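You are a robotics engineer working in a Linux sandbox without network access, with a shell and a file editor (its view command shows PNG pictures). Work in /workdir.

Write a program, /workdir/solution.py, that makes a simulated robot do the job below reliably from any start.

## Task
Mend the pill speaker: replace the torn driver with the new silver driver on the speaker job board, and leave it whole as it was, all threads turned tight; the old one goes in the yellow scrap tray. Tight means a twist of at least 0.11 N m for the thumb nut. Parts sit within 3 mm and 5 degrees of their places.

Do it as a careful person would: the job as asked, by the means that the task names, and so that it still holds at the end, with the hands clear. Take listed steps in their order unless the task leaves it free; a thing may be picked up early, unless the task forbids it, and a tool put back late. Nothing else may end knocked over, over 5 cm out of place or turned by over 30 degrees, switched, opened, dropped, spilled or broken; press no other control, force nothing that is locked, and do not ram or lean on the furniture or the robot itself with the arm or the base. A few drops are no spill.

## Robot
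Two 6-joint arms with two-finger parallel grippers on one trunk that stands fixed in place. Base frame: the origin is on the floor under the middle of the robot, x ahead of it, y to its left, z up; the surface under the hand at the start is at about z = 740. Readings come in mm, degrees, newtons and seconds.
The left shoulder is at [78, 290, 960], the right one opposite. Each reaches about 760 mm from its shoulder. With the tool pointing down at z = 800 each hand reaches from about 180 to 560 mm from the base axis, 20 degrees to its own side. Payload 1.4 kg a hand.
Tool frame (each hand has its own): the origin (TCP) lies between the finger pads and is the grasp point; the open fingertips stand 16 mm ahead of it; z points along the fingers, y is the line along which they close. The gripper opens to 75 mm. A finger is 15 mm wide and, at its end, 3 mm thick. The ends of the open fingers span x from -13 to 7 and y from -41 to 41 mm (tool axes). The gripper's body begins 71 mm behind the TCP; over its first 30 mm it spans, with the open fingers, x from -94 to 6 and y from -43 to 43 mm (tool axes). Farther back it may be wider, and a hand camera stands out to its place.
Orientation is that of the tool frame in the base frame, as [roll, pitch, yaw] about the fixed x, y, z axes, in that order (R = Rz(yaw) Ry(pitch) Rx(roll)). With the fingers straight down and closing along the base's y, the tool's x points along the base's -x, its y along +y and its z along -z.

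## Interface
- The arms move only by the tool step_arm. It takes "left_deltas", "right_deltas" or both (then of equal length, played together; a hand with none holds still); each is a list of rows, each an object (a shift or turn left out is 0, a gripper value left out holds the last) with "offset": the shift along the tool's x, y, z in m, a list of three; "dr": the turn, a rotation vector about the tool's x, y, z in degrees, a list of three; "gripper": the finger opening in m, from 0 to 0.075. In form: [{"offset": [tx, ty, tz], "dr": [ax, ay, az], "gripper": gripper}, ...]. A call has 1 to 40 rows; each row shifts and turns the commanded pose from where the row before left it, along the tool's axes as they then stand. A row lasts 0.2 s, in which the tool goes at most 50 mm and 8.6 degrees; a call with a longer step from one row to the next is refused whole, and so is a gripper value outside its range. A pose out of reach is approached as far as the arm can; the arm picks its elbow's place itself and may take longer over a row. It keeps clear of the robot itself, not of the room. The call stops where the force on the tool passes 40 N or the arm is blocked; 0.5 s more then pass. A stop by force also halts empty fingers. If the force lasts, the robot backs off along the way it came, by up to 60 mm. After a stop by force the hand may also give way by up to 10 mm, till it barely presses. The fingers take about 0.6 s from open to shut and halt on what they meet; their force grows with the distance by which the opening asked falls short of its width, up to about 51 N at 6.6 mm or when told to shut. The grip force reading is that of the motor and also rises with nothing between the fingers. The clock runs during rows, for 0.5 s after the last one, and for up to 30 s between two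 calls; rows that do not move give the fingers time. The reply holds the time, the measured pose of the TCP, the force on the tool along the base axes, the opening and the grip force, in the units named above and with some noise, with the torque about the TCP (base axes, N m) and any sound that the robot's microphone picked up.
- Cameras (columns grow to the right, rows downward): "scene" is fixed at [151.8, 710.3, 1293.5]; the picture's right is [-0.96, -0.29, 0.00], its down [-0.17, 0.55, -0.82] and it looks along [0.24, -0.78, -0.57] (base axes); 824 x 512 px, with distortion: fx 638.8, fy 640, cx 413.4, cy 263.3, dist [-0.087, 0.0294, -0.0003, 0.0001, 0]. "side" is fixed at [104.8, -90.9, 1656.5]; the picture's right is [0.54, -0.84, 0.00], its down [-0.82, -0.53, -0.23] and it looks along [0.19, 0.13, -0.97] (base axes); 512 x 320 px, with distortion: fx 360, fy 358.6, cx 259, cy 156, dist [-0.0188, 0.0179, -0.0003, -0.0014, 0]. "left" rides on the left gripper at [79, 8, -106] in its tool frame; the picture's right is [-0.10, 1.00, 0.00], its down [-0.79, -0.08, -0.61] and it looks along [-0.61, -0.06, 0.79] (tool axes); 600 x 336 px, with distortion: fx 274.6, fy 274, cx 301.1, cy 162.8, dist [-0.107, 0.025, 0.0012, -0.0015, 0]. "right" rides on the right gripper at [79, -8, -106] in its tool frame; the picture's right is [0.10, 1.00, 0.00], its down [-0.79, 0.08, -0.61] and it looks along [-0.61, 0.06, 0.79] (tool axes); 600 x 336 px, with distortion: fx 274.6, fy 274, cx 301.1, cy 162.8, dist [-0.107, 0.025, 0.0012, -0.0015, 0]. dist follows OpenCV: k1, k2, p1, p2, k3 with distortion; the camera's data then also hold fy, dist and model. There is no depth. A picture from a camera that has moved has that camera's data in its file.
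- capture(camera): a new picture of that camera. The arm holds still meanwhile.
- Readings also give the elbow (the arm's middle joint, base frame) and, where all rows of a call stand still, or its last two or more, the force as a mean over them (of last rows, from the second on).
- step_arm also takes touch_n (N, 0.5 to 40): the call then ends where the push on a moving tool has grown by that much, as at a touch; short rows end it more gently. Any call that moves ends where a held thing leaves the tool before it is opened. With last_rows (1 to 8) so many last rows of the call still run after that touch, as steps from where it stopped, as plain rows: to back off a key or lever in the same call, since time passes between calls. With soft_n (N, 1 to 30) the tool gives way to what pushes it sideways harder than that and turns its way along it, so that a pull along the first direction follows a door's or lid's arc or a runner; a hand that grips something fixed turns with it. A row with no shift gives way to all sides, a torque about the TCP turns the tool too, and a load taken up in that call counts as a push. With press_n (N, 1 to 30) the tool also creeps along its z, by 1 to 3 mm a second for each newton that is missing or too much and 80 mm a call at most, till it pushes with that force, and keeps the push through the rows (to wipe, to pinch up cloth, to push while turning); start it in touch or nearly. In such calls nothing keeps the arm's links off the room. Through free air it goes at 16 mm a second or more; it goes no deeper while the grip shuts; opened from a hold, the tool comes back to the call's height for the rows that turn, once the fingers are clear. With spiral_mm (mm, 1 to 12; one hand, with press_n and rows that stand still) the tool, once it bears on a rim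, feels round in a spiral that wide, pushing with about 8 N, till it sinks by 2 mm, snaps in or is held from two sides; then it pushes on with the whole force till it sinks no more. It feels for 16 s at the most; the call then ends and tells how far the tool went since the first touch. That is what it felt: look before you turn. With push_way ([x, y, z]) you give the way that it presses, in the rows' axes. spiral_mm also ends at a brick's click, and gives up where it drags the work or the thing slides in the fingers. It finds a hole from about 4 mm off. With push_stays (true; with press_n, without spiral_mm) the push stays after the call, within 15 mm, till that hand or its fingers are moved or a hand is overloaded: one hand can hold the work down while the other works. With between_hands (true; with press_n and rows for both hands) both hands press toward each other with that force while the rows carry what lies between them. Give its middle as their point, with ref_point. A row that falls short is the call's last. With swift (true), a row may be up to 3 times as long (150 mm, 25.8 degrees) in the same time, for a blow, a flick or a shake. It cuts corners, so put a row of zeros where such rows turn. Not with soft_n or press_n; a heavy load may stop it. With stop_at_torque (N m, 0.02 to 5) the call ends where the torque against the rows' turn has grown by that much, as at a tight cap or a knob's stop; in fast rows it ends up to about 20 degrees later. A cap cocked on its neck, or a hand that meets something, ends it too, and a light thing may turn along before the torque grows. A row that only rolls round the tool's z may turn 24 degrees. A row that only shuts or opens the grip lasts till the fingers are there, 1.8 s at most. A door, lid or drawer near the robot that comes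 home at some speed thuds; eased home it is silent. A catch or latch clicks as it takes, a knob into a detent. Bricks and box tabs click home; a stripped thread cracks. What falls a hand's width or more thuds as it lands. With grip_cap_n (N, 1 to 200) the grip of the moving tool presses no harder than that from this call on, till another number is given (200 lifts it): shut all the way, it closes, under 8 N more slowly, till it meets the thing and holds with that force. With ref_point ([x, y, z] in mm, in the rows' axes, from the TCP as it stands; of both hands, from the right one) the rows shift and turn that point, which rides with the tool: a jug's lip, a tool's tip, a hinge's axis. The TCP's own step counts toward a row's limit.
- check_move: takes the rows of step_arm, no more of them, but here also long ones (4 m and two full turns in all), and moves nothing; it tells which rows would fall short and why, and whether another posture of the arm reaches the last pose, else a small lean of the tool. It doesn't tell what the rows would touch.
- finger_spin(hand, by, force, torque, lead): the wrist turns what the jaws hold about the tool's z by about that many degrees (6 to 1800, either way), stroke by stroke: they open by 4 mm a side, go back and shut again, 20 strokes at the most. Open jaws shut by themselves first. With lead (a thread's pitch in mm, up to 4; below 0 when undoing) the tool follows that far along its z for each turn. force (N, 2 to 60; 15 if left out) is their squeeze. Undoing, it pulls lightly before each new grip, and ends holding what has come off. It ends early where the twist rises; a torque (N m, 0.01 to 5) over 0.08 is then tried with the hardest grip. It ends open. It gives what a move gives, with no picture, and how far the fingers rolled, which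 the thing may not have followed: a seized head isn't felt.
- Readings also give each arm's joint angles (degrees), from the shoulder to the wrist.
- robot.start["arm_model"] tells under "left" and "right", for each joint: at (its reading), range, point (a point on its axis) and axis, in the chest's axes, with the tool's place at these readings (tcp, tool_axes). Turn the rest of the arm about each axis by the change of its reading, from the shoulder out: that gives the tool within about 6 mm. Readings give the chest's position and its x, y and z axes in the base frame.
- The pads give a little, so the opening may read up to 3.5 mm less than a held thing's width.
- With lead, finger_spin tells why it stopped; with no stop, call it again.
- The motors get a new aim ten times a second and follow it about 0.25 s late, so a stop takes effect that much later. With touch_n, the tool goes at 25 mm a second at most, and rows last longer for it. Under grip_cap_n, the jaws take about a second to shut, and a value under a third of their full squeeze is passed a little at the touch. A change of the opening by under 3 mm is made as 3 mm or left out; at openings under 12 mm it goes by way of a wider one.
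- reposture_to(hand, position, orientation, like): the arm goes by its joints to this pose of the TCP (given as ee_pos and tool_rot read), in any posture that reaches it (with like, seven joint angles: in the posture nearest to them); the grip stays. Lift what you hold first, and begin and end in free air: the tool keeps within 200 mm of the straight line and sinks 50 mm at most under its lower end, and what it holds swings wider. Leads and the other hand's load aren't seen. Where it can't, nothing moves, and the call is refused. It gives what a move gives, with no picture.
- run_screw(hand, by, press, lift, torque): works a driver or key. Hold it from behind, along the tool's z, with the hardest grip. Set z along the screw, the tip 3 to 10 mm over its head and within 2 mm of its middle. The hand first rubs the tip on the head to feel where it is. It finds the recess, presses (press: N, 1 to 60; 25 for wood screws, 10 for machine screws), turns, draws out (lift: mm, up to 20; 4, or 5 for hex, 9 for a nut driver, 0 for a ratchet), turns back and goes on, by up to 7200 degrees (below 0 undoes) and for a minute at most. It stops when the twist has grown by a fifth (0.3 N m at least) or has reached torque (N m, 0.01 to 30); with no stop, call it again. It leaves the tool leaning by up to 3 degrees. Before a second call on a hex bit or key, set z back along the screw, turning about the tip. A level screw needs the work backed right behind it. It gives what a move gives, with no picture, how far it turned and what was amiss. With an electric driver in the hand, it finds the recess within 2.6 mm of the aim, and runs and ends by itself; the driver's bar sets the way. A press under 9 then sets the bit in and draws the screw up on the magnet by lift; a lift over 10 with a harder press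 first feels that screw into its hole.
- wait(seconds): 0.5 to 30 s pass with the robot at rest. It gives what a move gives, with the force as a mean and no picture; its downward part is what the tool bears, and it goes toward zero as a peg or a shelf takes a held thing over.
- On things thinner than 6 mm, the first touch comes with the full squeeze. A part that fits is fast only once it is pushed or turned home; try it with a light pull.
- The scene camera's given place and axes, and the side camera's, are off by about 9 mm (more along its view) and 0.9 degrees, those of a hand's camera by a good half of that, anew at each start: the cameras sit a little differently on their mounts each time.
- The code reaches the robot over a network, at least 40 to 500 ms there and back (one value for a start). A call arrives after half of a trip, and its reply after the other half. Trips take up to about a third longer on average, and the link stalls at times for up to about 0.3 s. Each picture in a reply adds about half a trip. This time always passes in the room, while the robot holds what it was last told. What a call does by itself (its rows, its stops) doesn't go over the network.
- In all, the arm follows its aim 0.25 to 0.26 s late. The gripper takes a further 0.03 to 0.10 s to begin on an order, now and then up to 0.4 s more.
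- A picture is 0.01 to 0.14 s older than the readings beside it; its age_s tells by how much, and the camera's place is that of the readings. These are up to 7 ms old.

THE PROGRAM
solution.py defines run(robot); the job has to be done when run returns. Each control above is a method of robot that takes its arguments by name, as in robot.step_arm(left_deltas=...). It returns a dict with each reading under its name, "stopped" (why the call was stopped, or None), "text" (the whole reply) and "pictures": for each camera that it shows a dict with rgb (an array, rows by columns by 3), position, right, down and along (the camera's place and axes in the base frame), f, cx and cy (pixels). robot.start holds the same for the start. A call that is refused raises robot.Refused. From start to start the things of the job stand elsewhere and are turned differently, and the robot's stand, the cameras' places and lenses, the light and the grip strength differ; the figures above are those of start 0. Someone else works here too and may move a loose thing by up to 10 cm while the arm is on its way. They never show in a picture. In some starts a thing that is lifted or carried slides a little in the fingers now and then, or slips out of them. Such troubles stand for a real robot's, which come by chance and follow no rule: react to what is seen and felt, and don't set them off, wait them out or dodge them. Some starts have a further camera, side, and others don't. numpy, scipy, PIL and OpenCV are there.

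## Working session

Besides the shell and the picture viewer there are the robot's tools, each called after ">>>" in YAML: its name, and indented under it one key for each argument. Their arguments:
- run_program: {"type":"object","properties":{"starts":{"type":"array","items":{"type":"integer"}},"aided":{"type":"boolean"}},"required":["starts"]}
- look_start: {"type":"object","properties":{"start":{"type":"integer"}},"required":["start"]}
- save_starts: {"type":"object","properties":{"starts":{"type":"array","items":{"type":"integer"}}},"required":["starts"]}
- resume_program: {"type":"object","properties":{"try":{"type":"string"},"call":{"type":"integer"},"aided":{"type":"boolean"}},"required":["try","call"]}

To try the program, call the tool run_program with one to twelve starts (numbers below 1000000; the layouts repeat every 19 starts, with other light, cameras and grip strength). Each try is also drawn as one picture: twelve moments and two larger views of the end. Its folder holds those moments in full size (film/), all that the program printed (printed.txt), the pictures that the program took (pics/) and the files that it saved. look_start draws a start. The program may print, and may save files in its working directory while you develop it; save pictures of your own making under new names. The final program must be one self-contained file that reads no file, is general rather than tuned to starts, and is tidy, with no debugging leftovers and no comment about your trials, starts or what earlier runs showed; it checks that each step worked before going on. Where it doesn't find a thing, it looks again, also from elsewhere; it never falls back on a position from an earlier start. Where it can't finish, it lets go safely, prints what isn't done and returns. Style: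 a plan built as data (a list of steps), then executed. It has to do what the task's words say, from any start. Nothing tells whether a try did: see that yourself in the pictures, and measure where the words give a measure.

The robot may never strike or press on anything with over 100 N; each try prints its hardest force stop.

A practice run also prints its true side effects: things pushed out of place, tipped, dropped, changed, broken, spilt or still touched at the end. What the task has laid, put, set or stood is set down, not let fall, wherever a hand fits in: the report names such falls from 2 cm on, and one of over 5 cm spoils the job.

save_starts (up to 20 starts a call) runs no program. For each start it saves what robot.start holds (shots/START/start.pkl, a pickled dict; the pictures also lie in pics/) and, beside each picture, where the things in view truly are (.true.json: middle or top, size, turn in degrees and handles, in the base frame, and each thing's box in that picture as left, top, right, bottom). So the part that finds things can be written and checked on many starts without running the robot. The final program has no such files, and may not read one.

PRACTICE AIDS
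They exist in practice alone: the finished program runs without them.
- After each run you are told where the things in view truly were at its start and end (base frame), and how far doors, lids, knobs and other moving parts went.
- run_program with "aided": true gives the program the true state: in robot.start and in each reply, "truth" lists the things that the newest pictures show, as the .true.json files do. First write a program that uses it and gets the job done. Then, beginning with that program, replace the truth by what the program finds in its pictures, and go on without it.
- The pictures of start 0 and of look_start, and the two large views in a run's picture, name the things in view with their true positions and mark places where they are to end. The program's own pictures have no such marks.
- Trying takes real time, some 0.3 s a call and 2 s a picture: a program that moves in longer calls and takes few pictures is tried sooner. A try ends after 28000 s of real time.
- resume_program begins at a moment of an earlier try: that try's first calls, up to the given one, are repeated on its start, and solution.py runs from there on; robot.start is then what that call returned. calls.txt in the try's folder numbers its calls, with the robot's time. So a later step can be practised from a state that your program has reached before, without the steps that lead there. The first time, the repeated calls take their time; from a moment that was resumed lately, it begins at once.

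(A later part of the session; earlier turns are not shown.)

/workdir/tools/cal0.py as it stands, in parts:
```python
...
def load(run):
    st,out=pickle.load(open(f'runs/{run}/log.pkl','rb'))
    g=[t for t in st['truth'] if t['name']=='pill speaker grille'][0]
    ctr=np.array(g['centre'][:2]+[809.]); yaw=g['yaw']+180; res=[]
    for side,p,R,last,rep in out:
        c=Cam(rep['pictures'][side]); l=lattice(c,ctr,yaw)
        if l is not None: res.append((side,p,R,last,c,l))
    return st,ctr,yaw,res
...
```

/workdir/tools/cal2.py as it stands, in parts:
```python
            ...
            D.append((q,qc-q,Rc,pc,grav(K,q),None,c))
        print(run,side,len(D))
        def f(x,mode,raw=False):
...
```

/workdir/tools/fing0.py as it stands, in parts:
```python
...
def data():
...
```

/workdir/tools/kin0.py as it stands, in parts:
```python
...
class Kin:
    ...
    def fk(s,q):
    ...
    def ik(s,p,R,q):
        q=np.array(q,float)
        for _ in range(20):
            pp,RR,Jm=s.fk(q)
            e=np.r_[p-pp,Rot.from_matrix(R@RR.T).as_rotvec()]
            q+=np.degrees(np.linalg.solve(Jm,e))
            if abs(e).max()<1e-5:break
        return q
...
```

View /workdir/tmp/a.png

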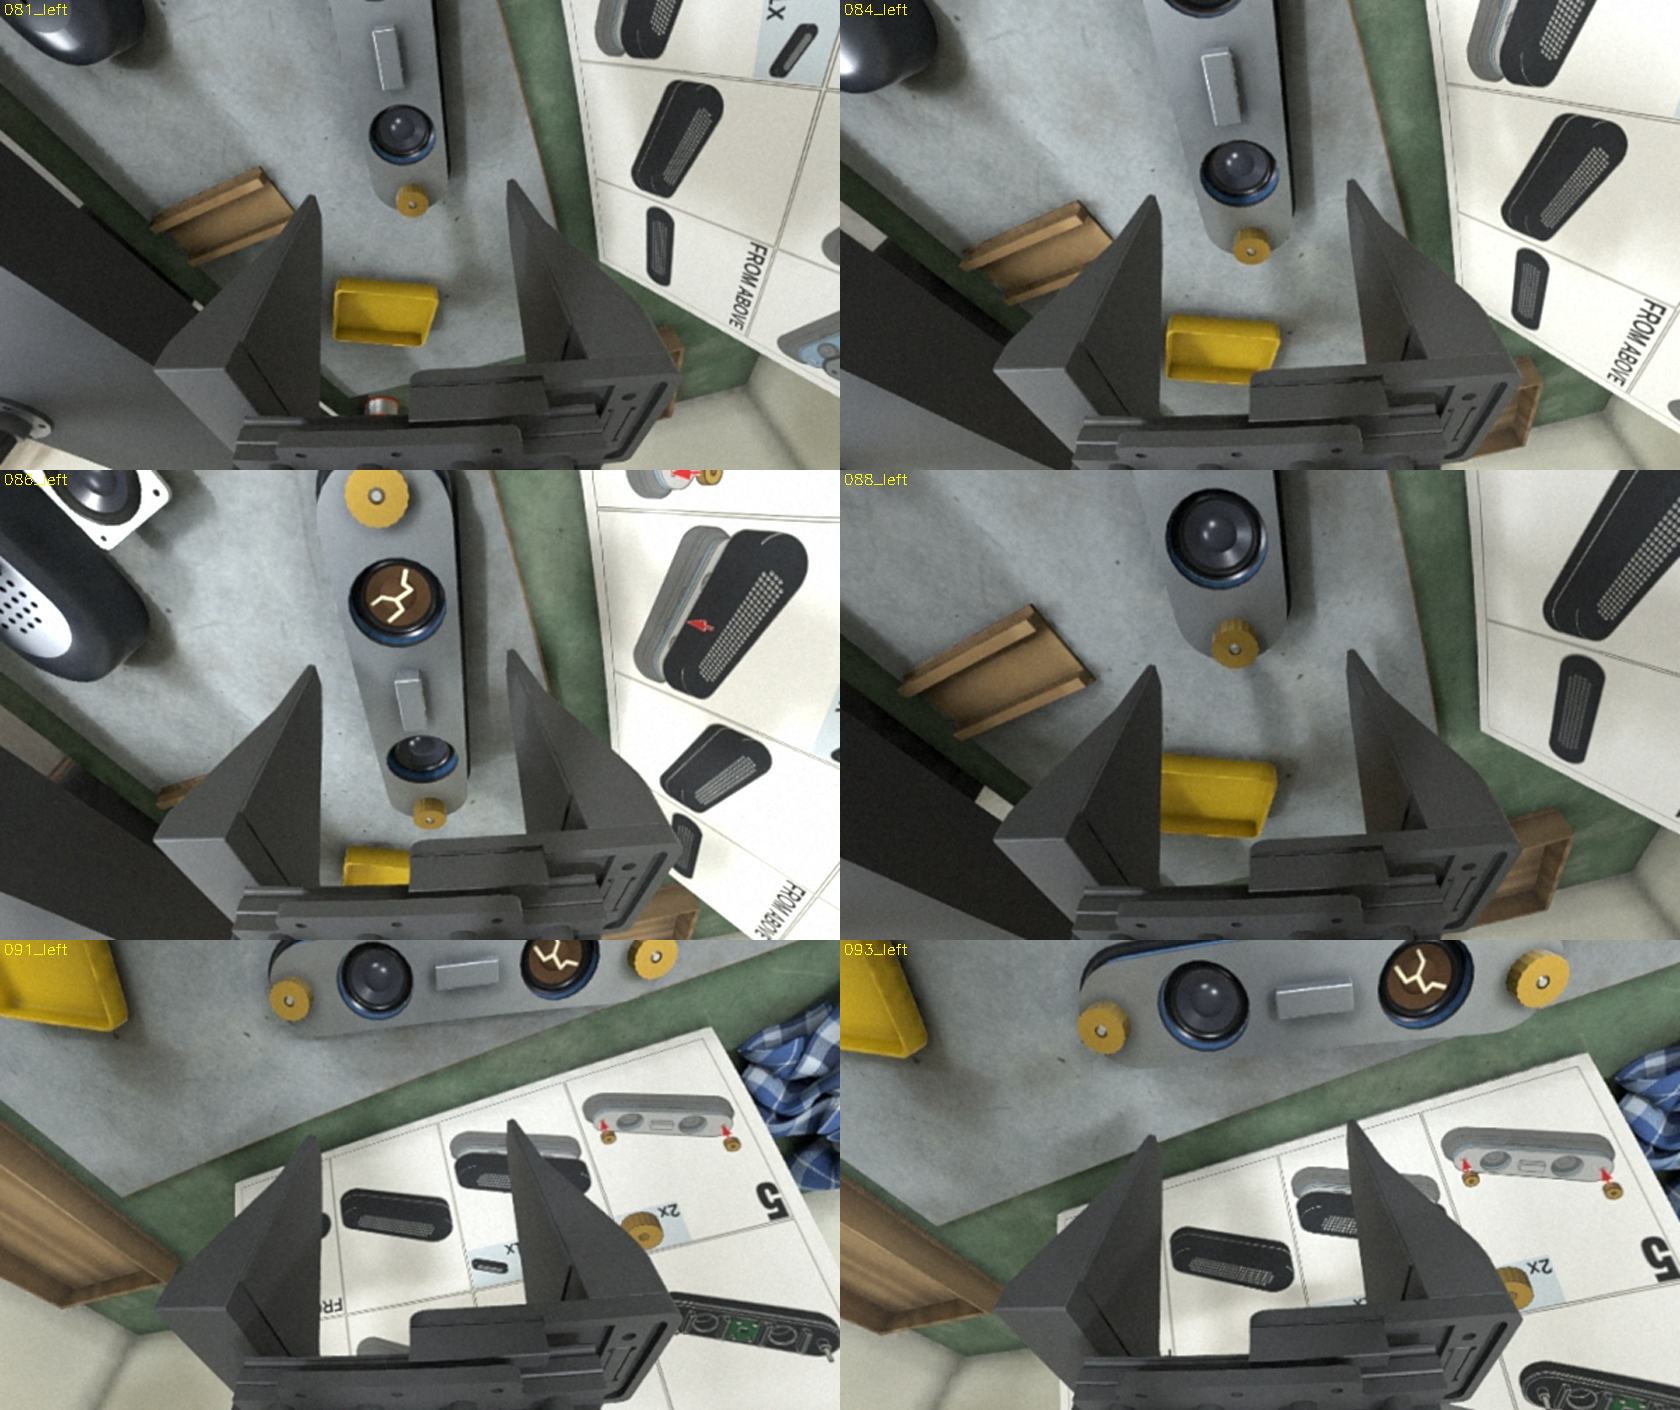

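```bash
cd /workdir; cat tools/kin0.py | head -40; cat > tools/stiff0.py <<'E'
import sys; sys.path.insert(0,'tools')
from v0 import *
from kin0 import Kin,J
np.set_printoptions(precision=3, suppress=True, linewidth=200)
def rpy(a): return Rot.from_euler('xyz',a,degrees=True).as_matrix()
for run in ('007_start0','007_start7','007_start9'):
    st,out=pickle.load(open(f'runs/{run}/log.pkl','rb'))
    for side in ('left','right'):
        K=Kin(st['arm_model'][side],np.array(st['chest position']),st['chest axes']); L=[];T=[]
        for sd,p,R,last,rep in out:
            if sd!=side: continue
            mp=np.array(last[side+'_ee_pos']);mR=rpy(last[side+'_tool_rot'])
            q=K.ik(mp,mR,np.array(last[side+'_joint angles'])[J]); qc=K.ik(p,R,q)
            Jm=K.fk(q)[2].copy(); Jm[:3]/=1000
            tau=-Jm.T@np.r_[last[side+'_contact_force'],last[side+'_moment']]
            L.append(np.radians(qc-q));T.append(tau)
        L=np.array(L);T=np.array(T)
        fit=[np.polyfit(L[:,i],T[:,i],1) for i in range(6)]
        res=[np.std(T[:,i]-np.polyval(fit[i],L[:,i])) for i in range(6)]
        print(run,side,len(L),'K',np.array(fit)[:,0],'b',np.array(fit)[:,1],'res',np.array(res))
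print(last['text'])
E
python tools/stiff0.py
```

```text
import numpy as np, pickle,sys
from scipy.spatial.transform import Rotation as Rot
np.set_printoptions(precision=2, suppress=True, linewidth=200)
J=[0,1,3,4,5,6]
class Kin:
    def __init__(s,m,chest,axes):
        A=np.array(axes).T
        s.at=np.array(m['at'])[J]; s.pt=np.array(m['point'])[J]@A.T+chest; s.ax=np.array(m['axis'])[J]@A.T
        s.ax/=np.linalg.norm(s.ax,axis=1)[:,None]
        s.tcp=A@np.array(m['tcp'])+chest; s.R0=Rot.from_matrix(A@np.array(m['tool_axes']).T).as_matrix()
    def fk(s,q):
        R=np.eye(3);t=np.zeros(3);ax=[];pt=[]
        for i in range(6):
            ax.append(R@s.ax[i]);pt.append(R@s.pt[i]+t)
            Ri=Rot.from_rotvec(s.ax[i]*np.radians(q[i]-s.at[i])).as_matrix()
            t=R@(s.pt[i]-Ri@s.pt[i])+t; R=R@Ri
        p=R@s.tcp+t
        Jm=np.array([np.r_[np.cross(a,p-o),a] for a,o in zip(ax,pt)]).T
        return p,R@s.R0,Jm
    def ik(s,p,R,q):
        q=np.array(q,float)
        for _ in range(20):
            pp,RR,Jm=s.fk(q)
            e=np.r_[p-pp,Rot.from_matrix(R@RR.T).as_rotvec()]
            q+=np.degrees(np.linalg.solve(Jm,e))
            if abs(e).max()<1e-5:break
        return q
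if __name__=='__main__':
    m,ch,axs,log=pickle.load(open(sys.argv[1],'rb'))
    K=Kin(m['left'],np.array(ch),axs)
    prev=None
    for p,R,rep in log:
        q=np.array(rep['left_joint angles'])[J]
        mp=np.array(rep['left_ee_pos']);mR=Rot.from_euler('xyz',rep['left_tool_rot'],degrees=True).as_matrix()
        qm=K.ik(mp,mR,q);qc=K.ik(p,R,q)
        print(np.round(p), 'fkerr',np.round(np.linalg.norm(K.fk(q)[0]-mp),1),'lag',qc-qm,'dq',None if prev is None else qm-prev)
        prev=qm
007_start0 left 30 K [ 18.615 -27.863 109.123 -47.955   1.776   3.461] b [ 0.006 -0.255 -0.267 -0.348  0.034  0.004] res [0.393 0.5   0.897 1.473 0.126 0.199]
007_start0 right 12 K [ 92.754 -42.179  92.934 -19.157   5.836   8.324] b [-0.298 -0.376  0.269 -0.507 -0.032  0.073] res [0.454 0.706 1.581 1.796 0.119 0.288]
007_start7 left 30 K [ 38.231 -31.585 119.734 -23.15   -0.328  -1.75 ] b [-0.04  -0.159  0.447 -0.108  0.032  0.005] res [0.39  0.388 0.747 1.413 0.084 0.155]
007_start7 right 12 K [ 52.734 -38.8   119.268 -26.456  -0.539   5.761] b [ 0.05  -0.279  0.407  0.047 -0.066  0.062] res [0.535 0.487 1.62  2.076 0.14  0.31 ]
007_start9 left 30 K [ 44.483 -33.666 136.166 -29.62    1.329   4.896] b [-0.101 -0.305  0.676 -0.135 -0.001  0.039] res [0.365 0.444 1.141 1.5   0.113 0.217]
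007_start9 right 12 K [ 13.472 -27.531  39.591 -66.936   5.375 -10.993] b [-0.29   0.161  0.566  0.262 -0.018  0.057] res [0.366 0.79  1.41  1.328 0.085 0.267]
time: 107.1
left_ee_pos: [233.2, 329.2, 978.0]
left_tool_rot: [179.4, 0.1, 179.7]
left_contact_force: [2.6, 0.5, 0.5]
left_mean force: [1.71, -0.15, 0.49]
left_moment: [0.03, -0.05, -0.04]
left_width: 75.0
left_finger_force: 0.1
left_joint angles: [-7.2, -11.7, 0.0, 115.5, 76.1, 90.5, -7.5]
left_elbow: [27.1, 296.1, 1218.0]
right_ee_pos: [391.5, 58.2, 886.0]
right_tool_rot: [-173.7, -0.3, -86.2]
right_contact_force: [4.6, 5.5, 0.7]
right_mean force: [5.59, 6.23, 0.71]
right_moment: [0.05, 0.08, 0.07]
right_width: 75.0
right_finger_force: 0.1
right_joint angles: [52.3, 62.2, 0.0, 31.9, 81.8, 94.9, -41.7]
right_elbow: [215.1, -99.0, 1083.1]
right joints allow a turn about the tool's z of: [20.0, -70.0]
chest position: [0.2, 0.0, 960.1]
chest axes: [[1.0, 0.0, 0.0], [0.0, 1.0, 0.0], [0.0, 0.0, 1.0]]
```

```bash
cd /workdir; cat > tools/stiff1.py <<'E'
import sys; sys.path.insert(0,'tools')
from v0 import *
from kin0 import Kin,J
from scipy.optimize import least_squares
np.set_printoptions(precision=2, suppress=True, linewidth=200)
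def rpy(a): return Rot.from_euler('xyz',a,degrees=True).as_matrix()
for run in ('007_start0','007_start7','007_start9'):
    st,out=pickle.load(open(f'runs/{run}/log.pkl','rb'))
    D=[]
    for side,p,R,last,rep in out:
        K=Kin(st['arm_model'][side],np.array(st['chest position']),st['chest axes'])
        mp=np.array(last[side+'_ee_pos']);mR=rpy(last[side+'_tool_rot'])
        q=K.ik(mp,mR,np.array(last[side+'_joint angles'])[J]); qc=K.ik(p,R,q)
        Jm=K.fk(q)[2].copy(); Jm[:3]/=1000
        D.append((Jm,np.radians(qc-q),np.array(last.get(side+'_mean force',last[side+'_contact_force'])),np.array(last[side+'_moment']),side))
    for name in ('full','pos','damped'):
        def pred(x,Jm,lag):
            tau=x[:6]*lag
            if name=='full': return -np.linalg.solve(Jm.T,tau)
            if name=='pos': return -np.r_[np.linalg.pinv(Jm[:3].T)@tau,0,0,0]
            return -np.linalg.solve(Jm@Jm.T+x[6]**2*np.eye(6),Jm@tau)
        f=lambda x:np.concatenate([(pred(x,d[0],d[1])-np.r_[d[2],d[3]])*[1,1,1,10,10,10] for d in D])
        r=least_squares(f,[80,80,80,10,10,10,.05],loss='soft_l1')
        print(run,name,r.x,np.sqrt((f(r.x).reshape(-1,6)**2).mean(0)))
for d in D[:14]: print(np.degrees(d[1]),d[2],d[3],-np.linalg.solve(d[0].T,np.array([80,80,80,10,10,10])*d[1]))
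E
python tools/stiff1.py
```

```text
007_start0 full [-6.68  1.45  0.62  0.94  4.48  4.51  0.05] [5.42 4.22 1.25 0.65 0.62 0.28]
007_start0 pos [  30.91   19.04  204.11   30.45  -14.74 -100.57    0.05] [3.21 2.7  1.1  0.64 0.53 0.58]
007_start0 damped [-17.01   8.56 137.93  -2.23   5.28   4.99   0.22] [4.09 3.24 0.99 1.55 1.74 1.21]
007_start7 full [-12.65   1.04   1.46   1.33   5.04   4.24   0.05] [5.23 4.2  1.06 0.6  0.66 0.36]
007_start7 pos [ 32.52  18.1  213.46  24.51 -23.34 -50.41   0.05] [2.82 2.76 0.93 0.64 0.51 0.59]
007_start7 damped [ 10.34  20.52 199.55  12.84   5.02   5.68   0.24] [3.36 3.05 0.88 1.64 1.74 1.17]
007_start9 full [-1.57  1.7  -0.18  0.9   4.7   3.38  0.05] [5.17 4.01 1.18 0.49 0.54 0.32]
007_start9 pos [  15.79   21.06  142.9    48.32  -16.33 -274.35    0.05] [3.79 3.13 1.44 0.5  0.56 0.48]
007_start9 damped [-5.59  3.51 67.76  5.05  5.74  3.81  0.18] [4.49 3.41 0.86 0.87 1.25 0.92]
[-0.18  0.87 -0.56 -0.62 -0.44  0.53] [-5.14  1.25 -0.46] [ 0.05  0.03 -0.06] [-9.07  2.9  -0.52 -0.64 -2.01  0.63]
[ 0.29  1.28 -1.04  0.73  0.43 -0.49] [-7.49  3.41 -1.18] [-0.05 -0.06  0.04] [-22.94  10.35  -4.7   -2.71  -5.18   1.87]
[ 0.3  -0.53 -0.28  0.31  0.53  0.73] [ 5.28 -2.91  1.36] [-0.07  0.03 -0.05] [ 0.9   0.94 -1.78 -0.28  0.24 -0.1 ]
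[-0.05  1.15 -1.08 -0.43 -0.49 -0.43] [-6.43  3.37 -1.77] [0.05 0.02 0.05] [-16.     9.31  -5.31  -2.22  -3.62   0.62]
[ 0.4  -1.14 -0.31  0.65  0.42  0.72] [ 5.52 -2.35  0.1 ] [-0.07 -0.01  0.  ] [ 4.01 -0.55 -2.37  0.08  0.94 -0.2 ]
[ 0.41 -1.02  0.55 -1.31  0.51 -0.65] [ 4.38 -2.51 -0.46] [-0.02  0.08  0.02] [ 8.05 -4.4   0.63  1.12  2.22  0.23]
[ 0.11  1.19 -0.59  0.18 -0.41  0.35] [-3.78  3.62 -0.41] [ 0.   -0.05 -0.07] [-9.2   7.61 -2.1  -1.78 -2.39 -0.08]
[ 0.03  0.99 -0.62  0.35 -0.36 -0.46] [-5.27  3.39 -1.71] [ 0.02 -0.03  0.03] [-10.06   6.72  -2.77  -1.61  -2.55  -0.01]
[ 0.24  1.21 -1.45  0.95 -0.39 -0.62] [-5.8   4.42 -1.74] [ 0.   -0.1   0.06] [-21.1   15.64  -7.02  -3.76  -5.33  -0.09]
[-0.24 -0.17 -0.2  -0.35 -0.48 -0.79] [ 1.11 -0.68  0.07] [0.03 0.04 0.08] [-1.34 -0.46 -0.78  0.13 -0.25  0.14]
[-0.08  1.48 -1.01 -0.2  -0.49 -0.53] [-6.26  2.9  -0.38] [0.04 0.04 0.08] [-18.85   9.75  -3.9   -2.39  -4.52   0.46]
[ 0.04 -1.62  0.07  1.28  0.44  0.49] [ 7.62 -4.21  0.01] [-0.03 -0.05 -0.02] [ 9.75 -4.96 -1.71  1.07  2.22 -0.29]
[ 0.01  1.2  -0.85  0.72  0.5   0.75] [-7.15  4.88 -1.1 ] [-0.07 -0.01 -0.07] [-17.83  13.5   -5.6   -3.25  -4.31  -0.41]
[-0.15  0.93 -0.9   0.59 -0.45 -0.61] [-7.62  4.93 -1.69] [ 0.   -0.09  0.01] [-21.26  14.43  -6.31  -3.32  -5.1   -0.27]
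```

```bash
cd /workdir; mkdir -p src; python - <<'E'
import pickle,numpy as np
np.set_printoptions(precision=1,suppress=True,linewidth=200)
st=pickle.load(open('shots/0/start.pkl','rb'))
m=st['arm_model']['left']
print(m['range']); print(np.array(m['point'])); print(m['at'])
p=st['pictures']['left']; print({k:v for k,v in p.items() if k!='rgb'})
E
python tools/cal2.py 2>&1 | grep -A1 -E "mode 2|start" | cut -c1-220
```

```text
[[-148.0, 173.0], [-88.0, 118.0], [0.0, 0.0], [2.0, 175.0], [-88.0, 88.0], [2.0, 178.0], [-118.0, 118.0]]
[[ 60.  300.  -40.9]
 [ 77.5 290.4   0. ]
 [ 77.5 290.4   0. ]
 [127.1 263.2 257.9]
 [344.6 144.  303.5]
 [378.7 125.3 229.2]
 [343.9 144.7 194.3]]
[28.73, 12.35, 0.01, 80.98, 87.19, 90.47, 28.03]
{'position': array([ 220.8,  155.1, 1131.3]), 'right': array([0.1, 1. , 0. ]), 'down': array([ 0.8, -0.1,  0.6]), 'along': array([ 0.6, -0.1, -0.8]), 'f': 274.6, 'cx': 301.1, 'cy': 162.8, 'fy': 274.0, 'dist': array([-0.1,  0. ,  0. , -0. ,  0. ]), 'model': 'radial', 'age_s': 0.136}
007_start0 left 30
 mode 0 rms [0.89 1.03 1.04 0.18 0.37 0.14] scale -0.52 g [ 8.27 -4.75 -1.54]
--
 mode 2 rms [0.81 0.71 0.51 0.36 0.47 0.1 ] scale 0.23 g [ 4.26 -2.26 -1.94]
   off [ 0.99 -5.95  5.13 -5.26 -1.16 -2.08] comp [ 0.    0.88 -0.6   0.36  3.12 -0.  ] bl [-0.14 -0.08 -0.08 -0.01 -0.08 -0.  ] 
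--
007_start0 right 12
 mode 0 rms [1.28 0.6  0.77 0.15 0.36 0.14] scale -1.44 g [ 1.97  2.25 -0.1 ]
--
 mode 2 rms [0.83 0.57 0.67 0.16 0.31 0.08] scale -0.37 g [1.19 1.34 0.04]
   off [ 0.31 -5.07  4.58 -3.34 -0.94  0.04] comp [-0.    0.77 -0.52  0.65  1.2  -0.  ] bl [-0.24 -0.02  0.01  0.   -0.07  0.02] 
007_start7 left 29
 mode 0 rms [0.86 0.83 1.11 0.22 0.29 0.15] scale -0.94 g [ 6.37 -4.16 -0.62]
--
 mode 2 rms [0.75 0.54 0.54 0.39 0.35 0.1 ] scale 0.11 g [ 2.8  -1.74 -0.76]
   off [ 0.6  -6.03  4.71 -4.8  -0.08  5.47] comp [ 0.    0.9  -0.36  0.65  2.66  0.  ] bl [-0.16 -0.03 -0.02 -0.02 -0.09 -0.  ] 
--
007_start7 right 12
 mode 0 rms [1.04 0.76 1.04 0.21 0.29 0.15] scale -0.82 g [-0.43 -0.46 -0.42]
--
 mode 2 rms [0.45 0.28 0.64 0.18 0.19 0.07] scale -1.13 g [-0.24 -0.29 -0.04]
   off [-0.51  1.8   0.21  0.34  0.09 -0.64] comp [ 0.   -0.22 -0.14  1.27 -0.49  0.  ] bl [-0.19 -0.13 -0.13 -0.06 -0.08 -0.11] 
007_start9 left 30
 mode 0 rms [1.01 0.8  0.92 0.28 0.26 0.15] scale -0.81 g [-4.8   2.99  1.26]
--
 mode 2 rms [0.56 0.67 0.58 0.23 0.26 0.1 ] scale -1.03 g [-2.3   1.31  1.39]
   off [-0.66  3.54 -0.31  2.22  0.69  0.85] comp [-0.   -0.49 -0.36  1.3  -1.23 -0.  ] bl [-0.18 -0.05  0.02 -0.05 -0.03 -0.06] 
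--
007_start9 right 12
 mode 0 rms [0.87 0.77 0.54 0.21 0.19 0.14] scale -1.34 g [-0.71 -0.68 -0.22]
--
 mode 2 rms [0.54 0.4  0.31 0.18 0.16 0.09] scale -1.5 g [-0.46 -0.44 -0.13]
   off [-0.77  2.89 -2.45  1.59 -0.75 -0.28] comp [ 0.   -0.28  0.33  0.71  0.41  0.  ] bl [-0.15 -0.05 -0.02 -0.02 -0.02 -0.03] 
```

```bash
cd /workdir; cat > src/10_geom.py <<'E'
import cv2
import numpy as np
from scipy import ndimage as ndi
from scipy.optimize import least_squares
from scipy.spatial import cKDTree
from scipy.spatial.transform import Rotation

inv = np.linalg.inv
norm = np.linalg.norm


class Trouble(Exception):
    """A step could not be done."""


# ---------------------------------------------------------------- poses (4 x 4, mm, degrees)

def pose_of(position, rotation):
    pose = np.eye(4)
    pose[:3, :3], pose[:3, 3] = rotation, position
    return pose


def at(x=0.0, y=0.0, z=0.0, yaw=0.0):
    """Pose of a level thing; arrays give a stack of poses."""
    x, y, z, yaw = np.broadcast_arrays(x, y, z, np.radians(yaw))
    pose = np.zeros(x.shape + (4, 4))
    pose[..., 0, 0] = pose[..., 1, 1] = np.cos(yaw)
    pose[..., 1, 0], pose[..., 0, 1] = np.sin(yaw), -np.sin(yaw)
    pose[..., 2, 2] = pose[..., 3, 3] = 1
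    pose[..., :3, 3] = np.stack([x, y, z], -1)
    return pose


def hand_at(x=0.0, y=0.0, z=0.0, heading=0.0, lean=0.0):
    """Tool pointing down, its camera looking toward heading, its fingers leaning that way."""
    tilt = Rotation.from_euler("y", 180 - lean, degrees=True).as_matrix()
    return at(x, y, z, heading) @ pose_of(0, tilt)


def yaw_of(pose):
    return np.degrees(np.arctan2(pose[1, 0], pose[0, 0]))


def tilt_of(pose):
    return np.degrees(np.arccos(np.clip(pose[2, 2], -1, 1)))


def levelled(pose, z):
    return at(pose[0, 3], pose[1, 3], z, yaw_of(pose))


def raised(pose, height):
    return at(z=height) @ pose


def placed(pose, points):
    return np.asarray(points, float) @ pose[:3, :3].T + pose[:3, 3]


def gap(start, end):
    """Shift and rotation vector from one pose to another, along the base axes."""
    turn = end[..., :3, :3] @ np.swapaxes(start[..., :3, :3], -1, -2)
    vector = Rotation.from_matrix(turn.reshape(-1, 3, 3)).as_rotvec(degrees=True)
    return np.concatenate([end[..., :3, 3] - start[..., :3, 3], vector.reshape(turn.shape[:-1])], -1)


def nudged(pose, step):
    """The pose moved by a step as gap gives it."""
    turn = Rotation.from_rotvec(step[3:], degrees=True).as_matrix()
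    return pose_of(pose[:3, 3] + step[:3], turn @ pose[:3, :3])


def wrapped(angle, period=360.0):
    return (angle + period / 2) % period - period / 2


class Chain:
    """The six moving joints of an arm, as the robot's own model gives them."""
    USED = [0, 1, 3, 4, 5, 6]

    def __init__(self, model, chest):
        self.zero = np.array(model["at"])[self.USED]
        self.low, self.high = np.array(model["range"])[self.USED].T
        self.points = placed(chest, model["point"])[self.USED]
        axes = np.array(model["axis"])[self.USED] @ chest[:3, :3].T
        self.axes = axes / norm(axes, axis=1)[:, None]
        self.tool = chest @ pose_of(model["tcp"], Rotation.from_matrix(np.array(model["tool_axes"]).T).as_matrix())
        self.twists = np.zeros((6, 4, 4))
        for twist, axis, point in zip(self.twists, self.axes, self.points):
            twist[:3, :3], twist[:3, 3] = np.cross(np.eye(3), axis), np.cross(point, axis)

    def forward(self, joints):
        """Tool pose and its change per degree of each joint; joints may be a stack."""
        angles = np.radians(joints - self.zero)[..., None, None]
        pose, axes, points = np.broadcast_to(np.eye(4), angles.shape[:-3] + (4, 4)), [], []
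        for k, twist in enumerate(self.twists):
            axes.append(pose[..., :3, :3] @ self.axes[k])
            points.append(pose[..., :3, :3] @ self.points[k] + pose[..., :3, 3])
            angle = angles[..., k, :, :]
            pose = pose @ (np.eye(4) + np.sin(angle) * twist + (1 - np.cos(angle)) * (twist @ twist))
        pose = pose @ self.tool
        axes, points = np.stack(axes, -2), np.stack(points, -2)
        shifts = np.radians(np.cross(axes, pose[..., None, :3, 3] - points))
        return pose, np.swapaxes(np.concatenate([shifts, axes], -1), -1, -2)

    def inverse(self, goal, joints, rounds=12):
        """Joints for a pose, found from the given ones on, and how far they miss it."""
        weight = np.array([1, 1, 1, 3, 3, 3.0])
        joints = np.broadcast_to(joints, goal.shape[:-2] + (6,)).astype(float)
        for _ in range(rounds):
            pose, slope = self.forward(joints)
            miss, slope = gap(pose, goal) * weight, slope * weight[:, None]
            if abs(miss).max() < 1e-3:
                break
            back = np.swapaxes(slope, -1, -2)
            step = np.linalg.solve(back @ slope + 0.003 * np.eye(6), back @ miss[..., None])[..., 0]
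            joints = joints + step / np.maximum(1, abs(step).max(-1, keepdims=True) / 25)
        return joints, norm(miss, axis=-1)
E
cat > tools/cal3.py <<'E'
import sys; sys.path.insert(0,'tools')
from cal0 import load
import pickle
exec(open('src/10_geom.py').read())
from fing0 import data
np.set_printoptions(precision=2, suppress=True, linewidth=200)
def rpy(a): return Rotation.from_euler('xyz',a,degrees=True).as_matrix()
N,X=pickle.load(open('tmp/fing.pkl','rb')); FD=data()
PITCH=np.array([5.77,6.17])
ALL=[]
for run in ('007_start0','007_start7','007_start9'):
    st,ctr,yaw,res=load(run)
    for side in ('left','right'):
        k=[i for i,d in enumerate(FD) if d[0]==int(run[9:]) and d[1]==side][0]
        M=pose_of(FD[k][2].p+X[k,:3]+[-.25,0,.66],Rotation.from_rotvec(X[k,3:6],degrees=True).as_matrix()@FD[k][2].R)
        C=Chain(st['arm_model'][side],pose_of(st['chest position'],np.array(st['chest axes']).T)); D=[]
        for sd,p,R,last,c,(I,uv) in res:
            if sd!=side: continue
            q,_=C.inverse(pose_of(last[side+'_ee_pos'],rpy(last[side+'_tool_rot'])),np.array(last[side+'_joint angles'])[C.USED]); qc,_=C.inverse(pose_of(p,R),q)
            D.append((q,qc-q,I,uv,c))
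        ALL.append((run,side,C,M,D,at(*ctr,yaw)))
pickle.dump([(a,b,c.__dict__,d,[(q,l,I,uv,c.K,c.d) for q,l,I,uv,c in e],f) for a,b,c,d,e,f in ALL],open('tmp/cal3.pkl','wb'))
E
python tools/cal3.py; cat > tools/cal4.py <<'E'
import pickle
exec(open('src/10_geom.py').read())
np.set_printoptions(precision=2, suppress=True, linewidth=200)
ALL=pickle.load(open('tmp/cal3.pkl','rb'))
Q0=np.array([0,30,70,75,90,0.])
def feats(C,q,lag,mode):
    T,Jm=C.forward(q); w=(T@[-44,0,-110,1])[:,:3]-T[:,:3,3]
    g=-(Jm[:,2]*57.3+np.cross(Jm[:,3:].transpose(0,2,1),w[:,None])[...,2])/100
    F=[np.ones_like(q)*3,np.clip(lag/.3,-1,1)*.15]
    if 'g' in mode: F.append((g-g.mean(0))*1.)
    if 'l' in mode: F.append((q-q.mean(0))*.03)
    if 'q' in mode: F.append(((q-q.mean(0))/30)**2*.3)
    return np.stack(F,-1)
for run,side,cd,M,D,G in ALL:
    C=Chain.__new__(Chain); C.__dict__=cd
    q=np.array([d[0] for d in D]); lag=np.array([d[1] for d in D]); P=[];W=[]
    for _,_,I,uv,K,dd in D:
        XX=np.c_[I*[5.77,6.17],np.zeros(len(I))]
        ok,rv,tv=cv2.solvePnP(XX,uv,K,dd); T=pose_of(tv[:,0],cv2.Rodrigues(rv)[0])
        pr=lambda T:cv2.projectPoints(placed(T,XX),np.zeros(3),np.zeros(3),K,dd)[0].ravel()
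        Jm=np.array([(pr(nudged(T,e*.01))-pr(T))/.01 for e in np.eye(6)]).T
        cov=inv(Jm.T@Jm)*.15**2
        P.append(T); W.append(inv(np.linalg.cholesky(cov+np.diag([.3,.3,.3,.08,.08,.08])**2)))
    P=np.array(P);W=np.array(W)
    print(run,side,len(D),'pnp sd',np.sqrt(np.diag(cov)))
    for mode in ('','g','l','lq','gl','glq'):
        F=feats(C,q,lag,mode); n=F.shape[-1]
        def res(x):
            T=C.forward(q+(F*x[4:].reshape(6,n)).sum(-1))[0]@M
            PP=P.copy(); PP[:,:3,3]*=1+x[3]/100
            return gap(inv(T)@G@at(x[0],x[1],0,x[2]),PP)
        f=lambda x:np.r_[(W@res(x)[...,None]).ravel(),x[:3]*2,x[4:]]
        r=least_squares(f,np.zeros(4+6*n)); e=res(r.x)
        print('  %4s'%mode,'cost %.0f'%(2*r.cost),np.sqrt((e**2).mean(0)),'sc %.2f'%r.x[3], *([r.x[4:].reshape(6,n)[:,1]*.15,r.x[4:].reshape(6,n)[:,2],r.x[4:].reshape(6,n)[:,3]*3] if mode=='glq' else []))
E
python tools/cal4.py
```

```text
007_start0 left 30 pnp sd [0.01 0.05 0.12 0.11 0.17 0.11]
       cost 1133 [0.52 0.73 0.61 0.28 0.25 0.14] sc -0.26
     g cost 846 [0.55 0.62 0.42 0.43 0.31 0.16] sc 0.29
     l cost 679 [0.5  0.57 0.38 0.44 0.29 0.18] sc 0.03
    lq cost 655 [0.48 0.51 0.4  0.45 0.29 0.18] sc 0.01
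    gl cost 618 [0.5  0.6  0.41 0.38 0.27 0.18] sc -0.33
   glq cost 592 [0.48 0.54 0.4  0.4  0.27 0.17] sc -0.36 [-0.15 -0.02 -0.04 -0.03 -0.08  0.01] [ 0.    0.41 -1.77  1.78  0.12 -0.01] [ 1.85 -1.63 -2.5  -0.69 -0.83 -0.38]
007_start0 right 12 pnp sd [0.01 0.03 0.08 0.1  0.06 0.06]
       cost 343 [0.65 0.87 0.41 0.19 0.13 0.17] sc -0.62
     g cost 282 [0.66 0.67 0.54 0.2  0.11 0.15] sc -0.15
     l cost 176 [0.49 0.54 0.37 0.16 0.16 0.12] sc -0.24
    lq cost 152 [0.46 0.46 0.33 0.17 0.14 0.11] sc -0.14
    gl cost 162 [0.44 0.48 0.34 0.17 0.17 0.12] sc -0.22
   glq cost 144 [0.41 0.44 0.32 0.17 0.14 0.11] sc -0.16 [-0.21 -0.06 -0.03 -0.01 -0.04 -0.05] [ 0.    0.21 -0.11  0.81  0.02 -0.  ] [ 0.92 -1.25 -3.09 -0.97 -0.81  0.19]
007_start7 left 29 pnp sd [0.02 0.06 0.13 0.16 0.19 0.08]
       cost 998 [0.55 0.8  0.59 0.26 0.2  0.14] sc -0.65
     g cost 767 [0.57 0.72 0.33 0.33 0.24 0.17] sc 0.06
     l cost 608 [0.51 0.61 0.37 0.34 0.24 0.18] sc -0.37
    lq cost 508 [0.45 0.48 0.33 0.34 0.2  0.15] sc -0.45
    gl cost 565 [0.48 0.64 0.41 0.31 0.21 0.18] sc -0.75
   glq cost 478 [0.43 0.52 0.36 0.31 0.18 0.15] sc -0.73 [-0.17 -0.02 -0.   -0.03 -0.09  0.  ] [ 0.    0.34 -1.25  1.54  0.3   0.  ] [ 1.92 -1.13 -2.23 -0.87 -0.08 -0.46]
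007_start7 right 12 pnp sd [0.01 0.03 0.09 0.09 0.07 0.08]
       cost 160 [0.39 0.64 0.46 0.23 0.09 0.09] sc -0.62
     g cost 143 [0.34 0.59 0.48 0.22 0.1  0.09] sc -0.74
     l cost 136 [0.36 0.58 0.36 0.21 0.1  0.09] sc -0.61
    lq cost 117 [0.32 0.46 0.4  0.19 0.11 0.08] sc -0.58
    gl cost 121 [0.31 0.5  0.42 0.2  0.1  0.08] sc -0.63
   glq cost 111 [0.29 0.45 0.42 0.18 0.11 0.08] sc -0.58 [-0.18 -0.13 -0.11 -0.06 -0.06 -0.08] [ 0.   -0.96  0.65  0.3  -0.    0.  ] [-0.11  0.6  -1.72 -2.34 -0.03  0.  ]
007_start9 left 30 pnp sd [0.01 0.03 0.1  0.12 0.15 0.09]
       cost 724 [0.66 0.62 0.57 0.2  0.24 0.11] sc -0.28
     g cost 569 [0.56 0.6  0.52 0.17 0.24 0.14] sc -0.50
     l cost 513 [0.56 0.54 0.53 0.19 0.23 0.13] sc -0.13
    lq cost 451 [0.5  0.49 0.52 0.19 0.23 0.13] sc -0.29
    gl cost 470 [0.54 0.55 0.44 0.18 0.23 0.12] sc -0.17
   glq cost 401 [0.46 0.46 0.49 0.18 0.23 0.12] sc -0.35 [-0.19 -0.06  0.03 -0.04 -0.05 -0.05] [-0.   -0.96  0.85  0.11 -0.28 -0.01] [-1.2   2.83  1.04 -0.31 -0.24  0.11]
007_start9 right 12 pnp sd [0.01 0.03 0.1  0.08 0.12 0.09]
       cost 149 [0.3  0.66 0.38 0.18 0.14 0.1 ] sc -0.95
     g cost 119 [0.26 0.59 0.34 0.16 0.14 0.09] sc -1.06
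     l cost 115 [0.23 0.58 0.35 0.15 0.15 0.1 ] sc -0.76
    lq cost 105 [0.24 0.49 0.33 0.14 0.15 0.1 ] sc -0.81
    gl cost 108 [0.22 0.56 0.33 0.14 0.15 0.1 ] sc -0.72
   glq cost 101 [0.24 0.49 0.3  0.14 0.15 0.1 ] sc -0.83 [-0.16 -0.04 -0.01  0.   -0.02 -0.03] [-0.   -0.47  0.67  0.35  0.12  0.01] [-0.72  0.74 -0.11 -0.68 -1.27 -0.04]
```

```bash
cd /workdir; python - <<'E'
s=open('tools/cal4.py').read()
s=s.replace("for mode in ('','g','l','lq','gl','glq'):","for mode in ('','g','l','gl'):")
s=s.replace("T=C.forward(q+(F*x[4:].reshape(6,n)).sum(-1))[0]@M","T=C.forward(q+(F*x[10:].reshape(6,n)).sum(-1))[0]@nudged(np.eye(4),x[4:10])@M")
s=s.replace("x[:3]*2,x[4:]]","x[:3]*2,x[4:10]*[.3,.3,.3,1,1,1],x[10:]]").replace("np.zeros(4+6*n)","np.zeros(10+6*n)")
i=s.index("*([r.x[4:]"); s=s[:i]+"r.x[4:10])\n"
s=s.replace("print(run,side,len(D),'pnp sd',np.sqrt(np.diag(cov)))","print(run,side,len(D))")
open('tools/cal5.py','w').write(s)
E
python tools/cal5.py
```

```text
007_start0 left 30
       cost 1082 [0.49 0.71 0.57 0.31 0.3  0.14] sc -0.12 [ 0.23 -0.3  -1.85  0.   -0.12  0.23]
     g cost 825 [0.5  0.62 0.41 0.43 0.33 0.16] sc 0.52 [ 0.34 -0.07  0.64  0.07 -0.05  0.26]
     l cost 616 [0.5  0.54 0.42 0.43 0.28 0.15] sc -1.97 [-1.8  -0.77  5.39  0.04  0.03  0.31]
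    gl cost 563 [0.49 0.58 0.46 0.38 0.27 0.15] sc -2.90 [-2.5  -0.68  5.19  0.1  -0.03  0.28]
007_start0 right 12
       cost 297 [0.61 0.79 0.39 0.15 0.12 0.15] sc -0.70 [-0.1   0.89 -0.67 -0.07 -0.02 -0.11]
     g cost 192 [0.5  0.52 0.48 0.18 0.11 0.11] sc 1.82 [ 1.7   0.82 -2.35 -0.13 -0.17 -0.14]
     l cost 146 [0.45 0.51 0.35 0.16 0.13 0.09] sc -0.74 [-0.43  0.73  1.79 -0.06 -0.15 -0.08]
    gl cost 135 [0.4  0.45 0.34 0.18 0.15 0.09] sc -0.79 [-0.56  0.68  1.63 -0.06 -0.16 -0.07]
007_start7 left 29
       cost 866 [0.46 0.71 0.6  0.23 0.21 0.1 ] sc 0.22 [ 0.78 -1.46 -3.08  0.03 -0.11 -0.38]
     g cost 583 [0.43 0.56 0.4  0.31 0.25 0.11] sc 0.54 [ 0.37 -2.01 -0.64 -0.02 -0.02 -0.28]
     l cost 415 [0.39 0.46 0.38 0.3  0.22 0.09] sc -1.58 [-1.09 -2.05  3.96 -0.04  0.03 -0.29]
    gl cost 405 [0.39 0.47 0.4  0.28 0.21 0.09] sc -2.33 [-1.68 -1.99  3.96 -0.04  0.01 -0.3 ]
007_start7 right 12
       cost 129 [0.36 0.56 0.43 0.21 0.09 0.06] sc 1.39 [ 1.61  0.45 -4.9   0.06 -0.08 -0.13]
     g cost 118 [0.3  0.54 0.44 0.19 0.09 0.06] sc 1.04 [ 1.37  0.49 -3.42  0.06 -0.07 -0.14]
     l cost 118 [0.35 0.55 0.37 0.2  0.09 0.05] sc 0.50 [ 1.03  0.5  -1.07  0.06 -0.06 -0.15]
    gl cost 107 [0.29 0.48 0.42 0.18 0.1  0.05] sc 0.05 [ 0.66  0.44 -0.35  0.06 -0.07 -0.13]
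007_start9 left 30
       cost 583 [0.6  0.55 0.48 0.17 0.22 0.09] sc 1.18 [ 1.05 -0.62 -3.18 -0.09  0.26  0.04]
     g cost 465 [0.49 0.52 0.51 0.15 0.22 0.11] sc 0.25 [ 0.45 -0.74 -0.62 -0.07  0.24  0.02]
     l cost 388 [0.57 0.49 0.43 0.17 0.18 0.09] sc 3.11 [ 3.13 -0.32 -4.79 -0.13  0.25  0.  ]
    gl cost 346 [0.52 0.47 0.37 0.16 0.2  0.08] sc 2.91 [ 2.85 -0.5  -4.87 -0.12  0.25  0.01]
007_start9 right 12
       cost 118 [0.28 0.58 0.33 0.17 0.13 0.09] sc 0.52 [ 1.26 -0.36 -4.09  0.1  -0.1   0.03]
     g cost 110 [0.28 0.56 0.33 0.15 0.13 0.09] sc -0.12 [ 0.77 -0.39 -1.88  0.05 -0.08  0.04]
     l cost 111 [0.24 0.58 0.34 0.14 0.14 0.09] sc -0.35 [ 0.39 -0.29 -1.87  0.02 -0.09  0.02]
    gl cost 105 [0.24 0.56 0.32 0.14 0.14 0.09] sc -0.45 [ 0.3  -0.21 -1.46  0.03 -0.08  0.01]
```

```bash
cd /workdir; cat > tools/cal6.py <<'E'
exec(open('tools/cal4.py').read().split('for run,side')[0])
import sys
for run,side,cd,M,D,G in ALL:
    C=Chain.__new__(Chain); C.__dict__=cd
    q=np.array([d[0] for d in D]); lag=np.array([d[1] for d in D])
    for py in (6.13,6.17,6.21):
        P=[];W=[];rr=[]
        for _,_,I,uv,K,dd in D:
            XX=np.c_[I*[5.77,py],np.zeros(len(I))]
            ok,rv,tv=cv2.solvePnP(XX,uv,K,dd); T=pose_of(tv[:,0],cv2.Rodrigues(rv)[0])
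            pr=lambda T:cv2.projectPoints(placed(T,XX),np.zeros(3),np.zeros(3),K,dd)[0].ravel()
            Jm=np.array([(pr(nudged(T,e*.01))-pr(T))/.01 for e in np.eye(6)]).T; rr.append(np.std(pr(T)-uv.ravel()))
            cov=inv(Jm.T@Jm)*.15**2
            P.append(T); W.append(inv(np.linalg.cholesky(cov+np.diag([.3,.3,.3,.08,.08,.08])**2)))
        P=np.array(P);W=np.array(W)
        F=feats(C,q,lag,'gl'); n=F.shape[-1]
        def res(x):
            T=C.forward(q+(F*x[4:].reshape(6,n)).sum(-1))[0]@M
            PP=P.copy(); PP[:,:3,3]*=1+x[3]/100
            return gap(inv(T)@G@at(x[0],x[1],0,x[2]),PP)
        f=lambda x:np.r_[(W@res(x)[...,None]).ravel(),x[:3]*2,x[4:]]
        r=least_squares(f,np.zeros(4+6*n)); e=res(r.x)
        print(run,side,py,'px %.4f'%np.mean(rr),'cost %.0f'%(2*r.cost),np.sqrt((e**2).mean(0)),'sc %.2f'%r.x[3])
        if py==6.17 and run[-1]=='0' and side=='left': E=np.c_[q,e,lag,rr]
np.set_printoptions(precision=1); print(E)
E
python tools/cal6.py
```

```text
007_start0 left 6.13 px 0.0987 cost 521 [0.45 0.53 0.36 0.34 0.48 0.27] sc -0.13
007_start0 left 6.17 px 0.0916 cost 618 [0.5  0.6  0.41 0.38 0.27 0.18] sc -0.33
007_start0 left 6.21 px 0.0966 cost 944 [0.55 0.7  0.54 0.49 0.31 0.2 ] sc -0.53
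007_start0 right 6.13 px 0.0950 cost 252 [0.51 0.49 0.35 0.3  0.28 0.21] sc 0.31
007_start0 right 6.17 px 0.0877 cost 162 [0.44 0.48 0.34 0.17 0.17 0.12] sc -0.22
007_start0 right 6.21 px 0.0907 cost 206 [0.45 0.5  0.36 0.35 0.12 0.16] sc -0.75
007_start7 left 6.13 px 0.0983 cost 368 [0.4  0.47 0.3  0.22 0.18 0.18] sc -0.41
007_start7 left 6.17 px 0.0912 cost 565 [0.48 0.64 0.41 0.31 0.21 0.18] sc -0.75
007_start7 left 6.21 px 0.0968 cost 948 [0.57 0.83 0.57 0.45 0.31 0.2 ] sc -1.09
007_start7 right 6.13 px 0.1143 cost 192 [0.31 0.47 0.41 0.23 0.3  0.25] sc -0.40
007_start7 right 6.17 px 0.1072 cost 121 [0.31 0.5  0.42 0.2  0.1  0.08] sc -0.63
007_start7 right 6.21 px 0.1116 cost 211 [0.35 0.55 0.44 0.43 0.19 0.15] sc -0.86
007_start9 left 6.13 px 0.0962 cost 580 [0.52 0.49 0.41 0.33 0.44 0.21] sc -0.10
007_start9 left 6.17 px 0.0877 cost 470 [0.54 0.55 0.44 0.18 0.23 0.12] sc -0.17
007_start9 left 6.21 px 0.0934 cost 615 [0.57 0.64 0.5  0.22 0.25 0.17] sc -0.24
007_start9 right 6.13 px 0.1041 cost 137 [0.23 0.57 0.32 0.26 0.23 0.13] sc -0.37
007_start9 right 6.17 px 0.0999 cost 108 [0.22 0.56 0.33 0.14 0.15 0.1 ] sc -0.72
007_start9 right 6.21 px 0.1051 cost 164 [0.3  0.59 0.38 0.31 0.21 0.15] sc -1.05
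[[ 18.3  30.2  88.   56.5  81.1  61.9   0.7  -0.8   0.2  -0.    0.1  -0.1  -0.3   0.4   1.2  -1.   -0.8   0.9   0.1]
 [ 21.5  44.5  67.7  69.3  81.2  47.3  -0.1  -0.8   0.2   0.3   0.2   0.1   0.3   0.9  -0.4   0.2   0.6  -0.4   0.1]
 [ 27.9  31.6  77.7  69.9  90.1  48.8   0.7  -0.5   1.   -0.    0.1  -0.    0.4  -0.7   0.1   0.8   0.7   0.8   0.1]
 [ 28.8  29.9  78.4  71.5  91.4  50.5   0.3  -1.1   0.5   0.1  -0.2   0.1  -0.4   1.   -0.6  -0.7  -0.7  -0.9   0.1]
 [ 28.2  32.4  77.4  70.2  90.2  49.   -0.   -0.8   0.7  -0.3  -0.2  -0.1   0.2  -1.5   0.5   0.6   0.6   0.6   0.1]
 [ 31.4  16.3 110.9  35.2  99.6  45.4   0.1   0.4  -0.4  -0.3  -0.3  -0.2   0.3  -1.3   0.7  -1.    1.   -0.6   0.1]
 [ 33.   22.6  90.9  54.9  97.8  45.8  -0.1  -0.   -0.2  -0.1  -0.2  -0.2   0.5   1.3  -1.2   1.   -0.4   0.6   0.1]
 [ 30.6  27.4  84.4  60.1  97.5  32.3   0.5   0.    0.3  -0.1  -0.   -0.   -0.2   1.2  -1.1   0.7  -0.4  -0.6   0.1]
 [ 32.1  37.   75.   61.1  96.8  27.1  -0.3   0.3  -0.3   0.2  -0.    0.1   0.3   0.8  -0.7   0.3  -0.4  -0.6   0.1]
 [ 31.6  47.5  57.8  77.9  90.4   2.1   0.    0.3   0.2   0.6  -0.1  -0.1  -0.2   1.6  -1.6   1.   -0.5  -0.6   0.1]
 [ 31.5  47.7  57.2  79.6  90.5   2.1   0.1   0.4   0.5   0.6  -0.1  -0.1  -0.2   1.4  -0.9  -0.6  -0.7  -0.7   0.1]
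 [ 31.   50.8  55.5  78.6  89.    1.   -0.1   0.7  -0.3   0.6   0.1  -0.1   0.3  -1.7   0.7   0.4   0.8   0.4   0.1]
 [ 36.8  50.8  52.1  81.9  95.    3.8   0.3   0.9  -0.1   0.7  -0.    0.1  -0.3   1.3  -1.4   0.9   0.7   0.6   0.1]
 [ 27.1  38.   74.6  60.   85.4  -5.4  -1.4   0.4  -0.2   0.1  -0.1  -0.1  -0.3  -1.    1.   -1.2  -1.   -0.8   0.1]
 [ 33.8  39.4  68.8  67.5  92.5  -2.6   0.5   0.4  -0.3   0.3   0.1  -0.1  -0.    1.6  -0.9   0.5   0.7   0.6   0.1]
 [ 33.3  45.6  63.4  69.   92.4  -6.9   0.1   1.   -0.5   0.5  -0.1  -0.1  -0.3   1.1  -1.    0.5  -0.4  -0.6   0.1]
 [ 34.4  44.1  63.6  76.2  91.1 -18.1  -0.6  -0.2   0.1   0.3  -0.3  -0.1   0.2  -1.5  -0.7   0.1  -0.6  -0.7   0.1]
 [ 34.9  41.3  63.9  76.7  90.9 -18.1   0.1  -0.1   0.1   0.1  -0.1  -0.1  -0.3   1.3  -1.   -0.4  -0.4  -0.7   0.1]
 [ 34.2  43.9  61.9  76.1  89.8 -19.5   0.6   0.2  -0.    0.3  -0.1  -0.2   0.4  -1.3   1.    0.2   0.7   0.7   0.1]
 [ 34.2  45.2  54.9  83.5  88.2 -40.6   0.5  -0.3   0.3   0.3  -0.5  -0.5   0.2   1.   -0.5   0.3  -0.5  -0.7   0.1]
 [ 34.6  37.8  69.5  74.8  89.4 -43.9   0.3  -0.3  -0.3  -0.   -0.1  -0.1   0.3  -1.7   1.1  -0.8   0.6  -0.7   0.1]
 [ 32.3  37.8  72.6  73.4  81.8 -69.   -0.2  -0.9   0.3  -0.   -0.   -0.4  -0.2  -0.6   0.1  -0.   -0.7  -0.8   0.1]
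 [ 42.7  32.   87.3  63.8  97.5 -66.   -0.3   0.6   0.6  -0.3   0.1   0.   -0.2  -1.7   1.2  -0.9   0.6   0.3   0.1]
 [ 46.8  38.   78.6  67.8 106.7 -66.2  -0.4   0.7   0.5  -0.6  -0.3   0.1   0.    1.2  -0.7   0.3   0.8  -0.    0.1]
 [ 47.   38.   79.1  68.5 108.  -65.6  -0.1  -0.5  -0.   -0.5   0.    0.   -0.2   1.2  -1.1  -0.5  -0.6  -0.6   0.1]
 [ 46.4  40.3  76.8  68.  106.6 -66.8  -0.3   0.   -0.7  -0.4  -0.3  -0.1   0.4  -1.1   1.1   0.    0.8   0.6   0.1]
 [ 44.5  22.4  98.3  52.9 100.1 -72.2   0.1  -0.4  -0.6  -0.1   0.5   0.1  -0.3  -0.9   1.1  -0.9  -0.7  -0.6   0.1]
 [ 56.9  30.8  90.9  60.2 116.5 -58.7   0.3   0.6  -0.4  -0.2   0.5   0.4   0.    1.   -0.6   0.3   1.    0.6   0.1]
 [ 47.5  38.2  66.9  78.8 104.2 -72.6   1.3  -1.3  -0.3  -1.   -0.9  -0.3  -0.1   0.8   0.1  -0.2  -0.6  -0.8   0.1]
 [ 39.5  34.9  78.8  69.5  93.9 -81.5   0.3   0.    0.2  -0.1   0.3   0.1  -0.1  -1.7   1.2  -0.8  -0.5  -0.7   0.1]]
```

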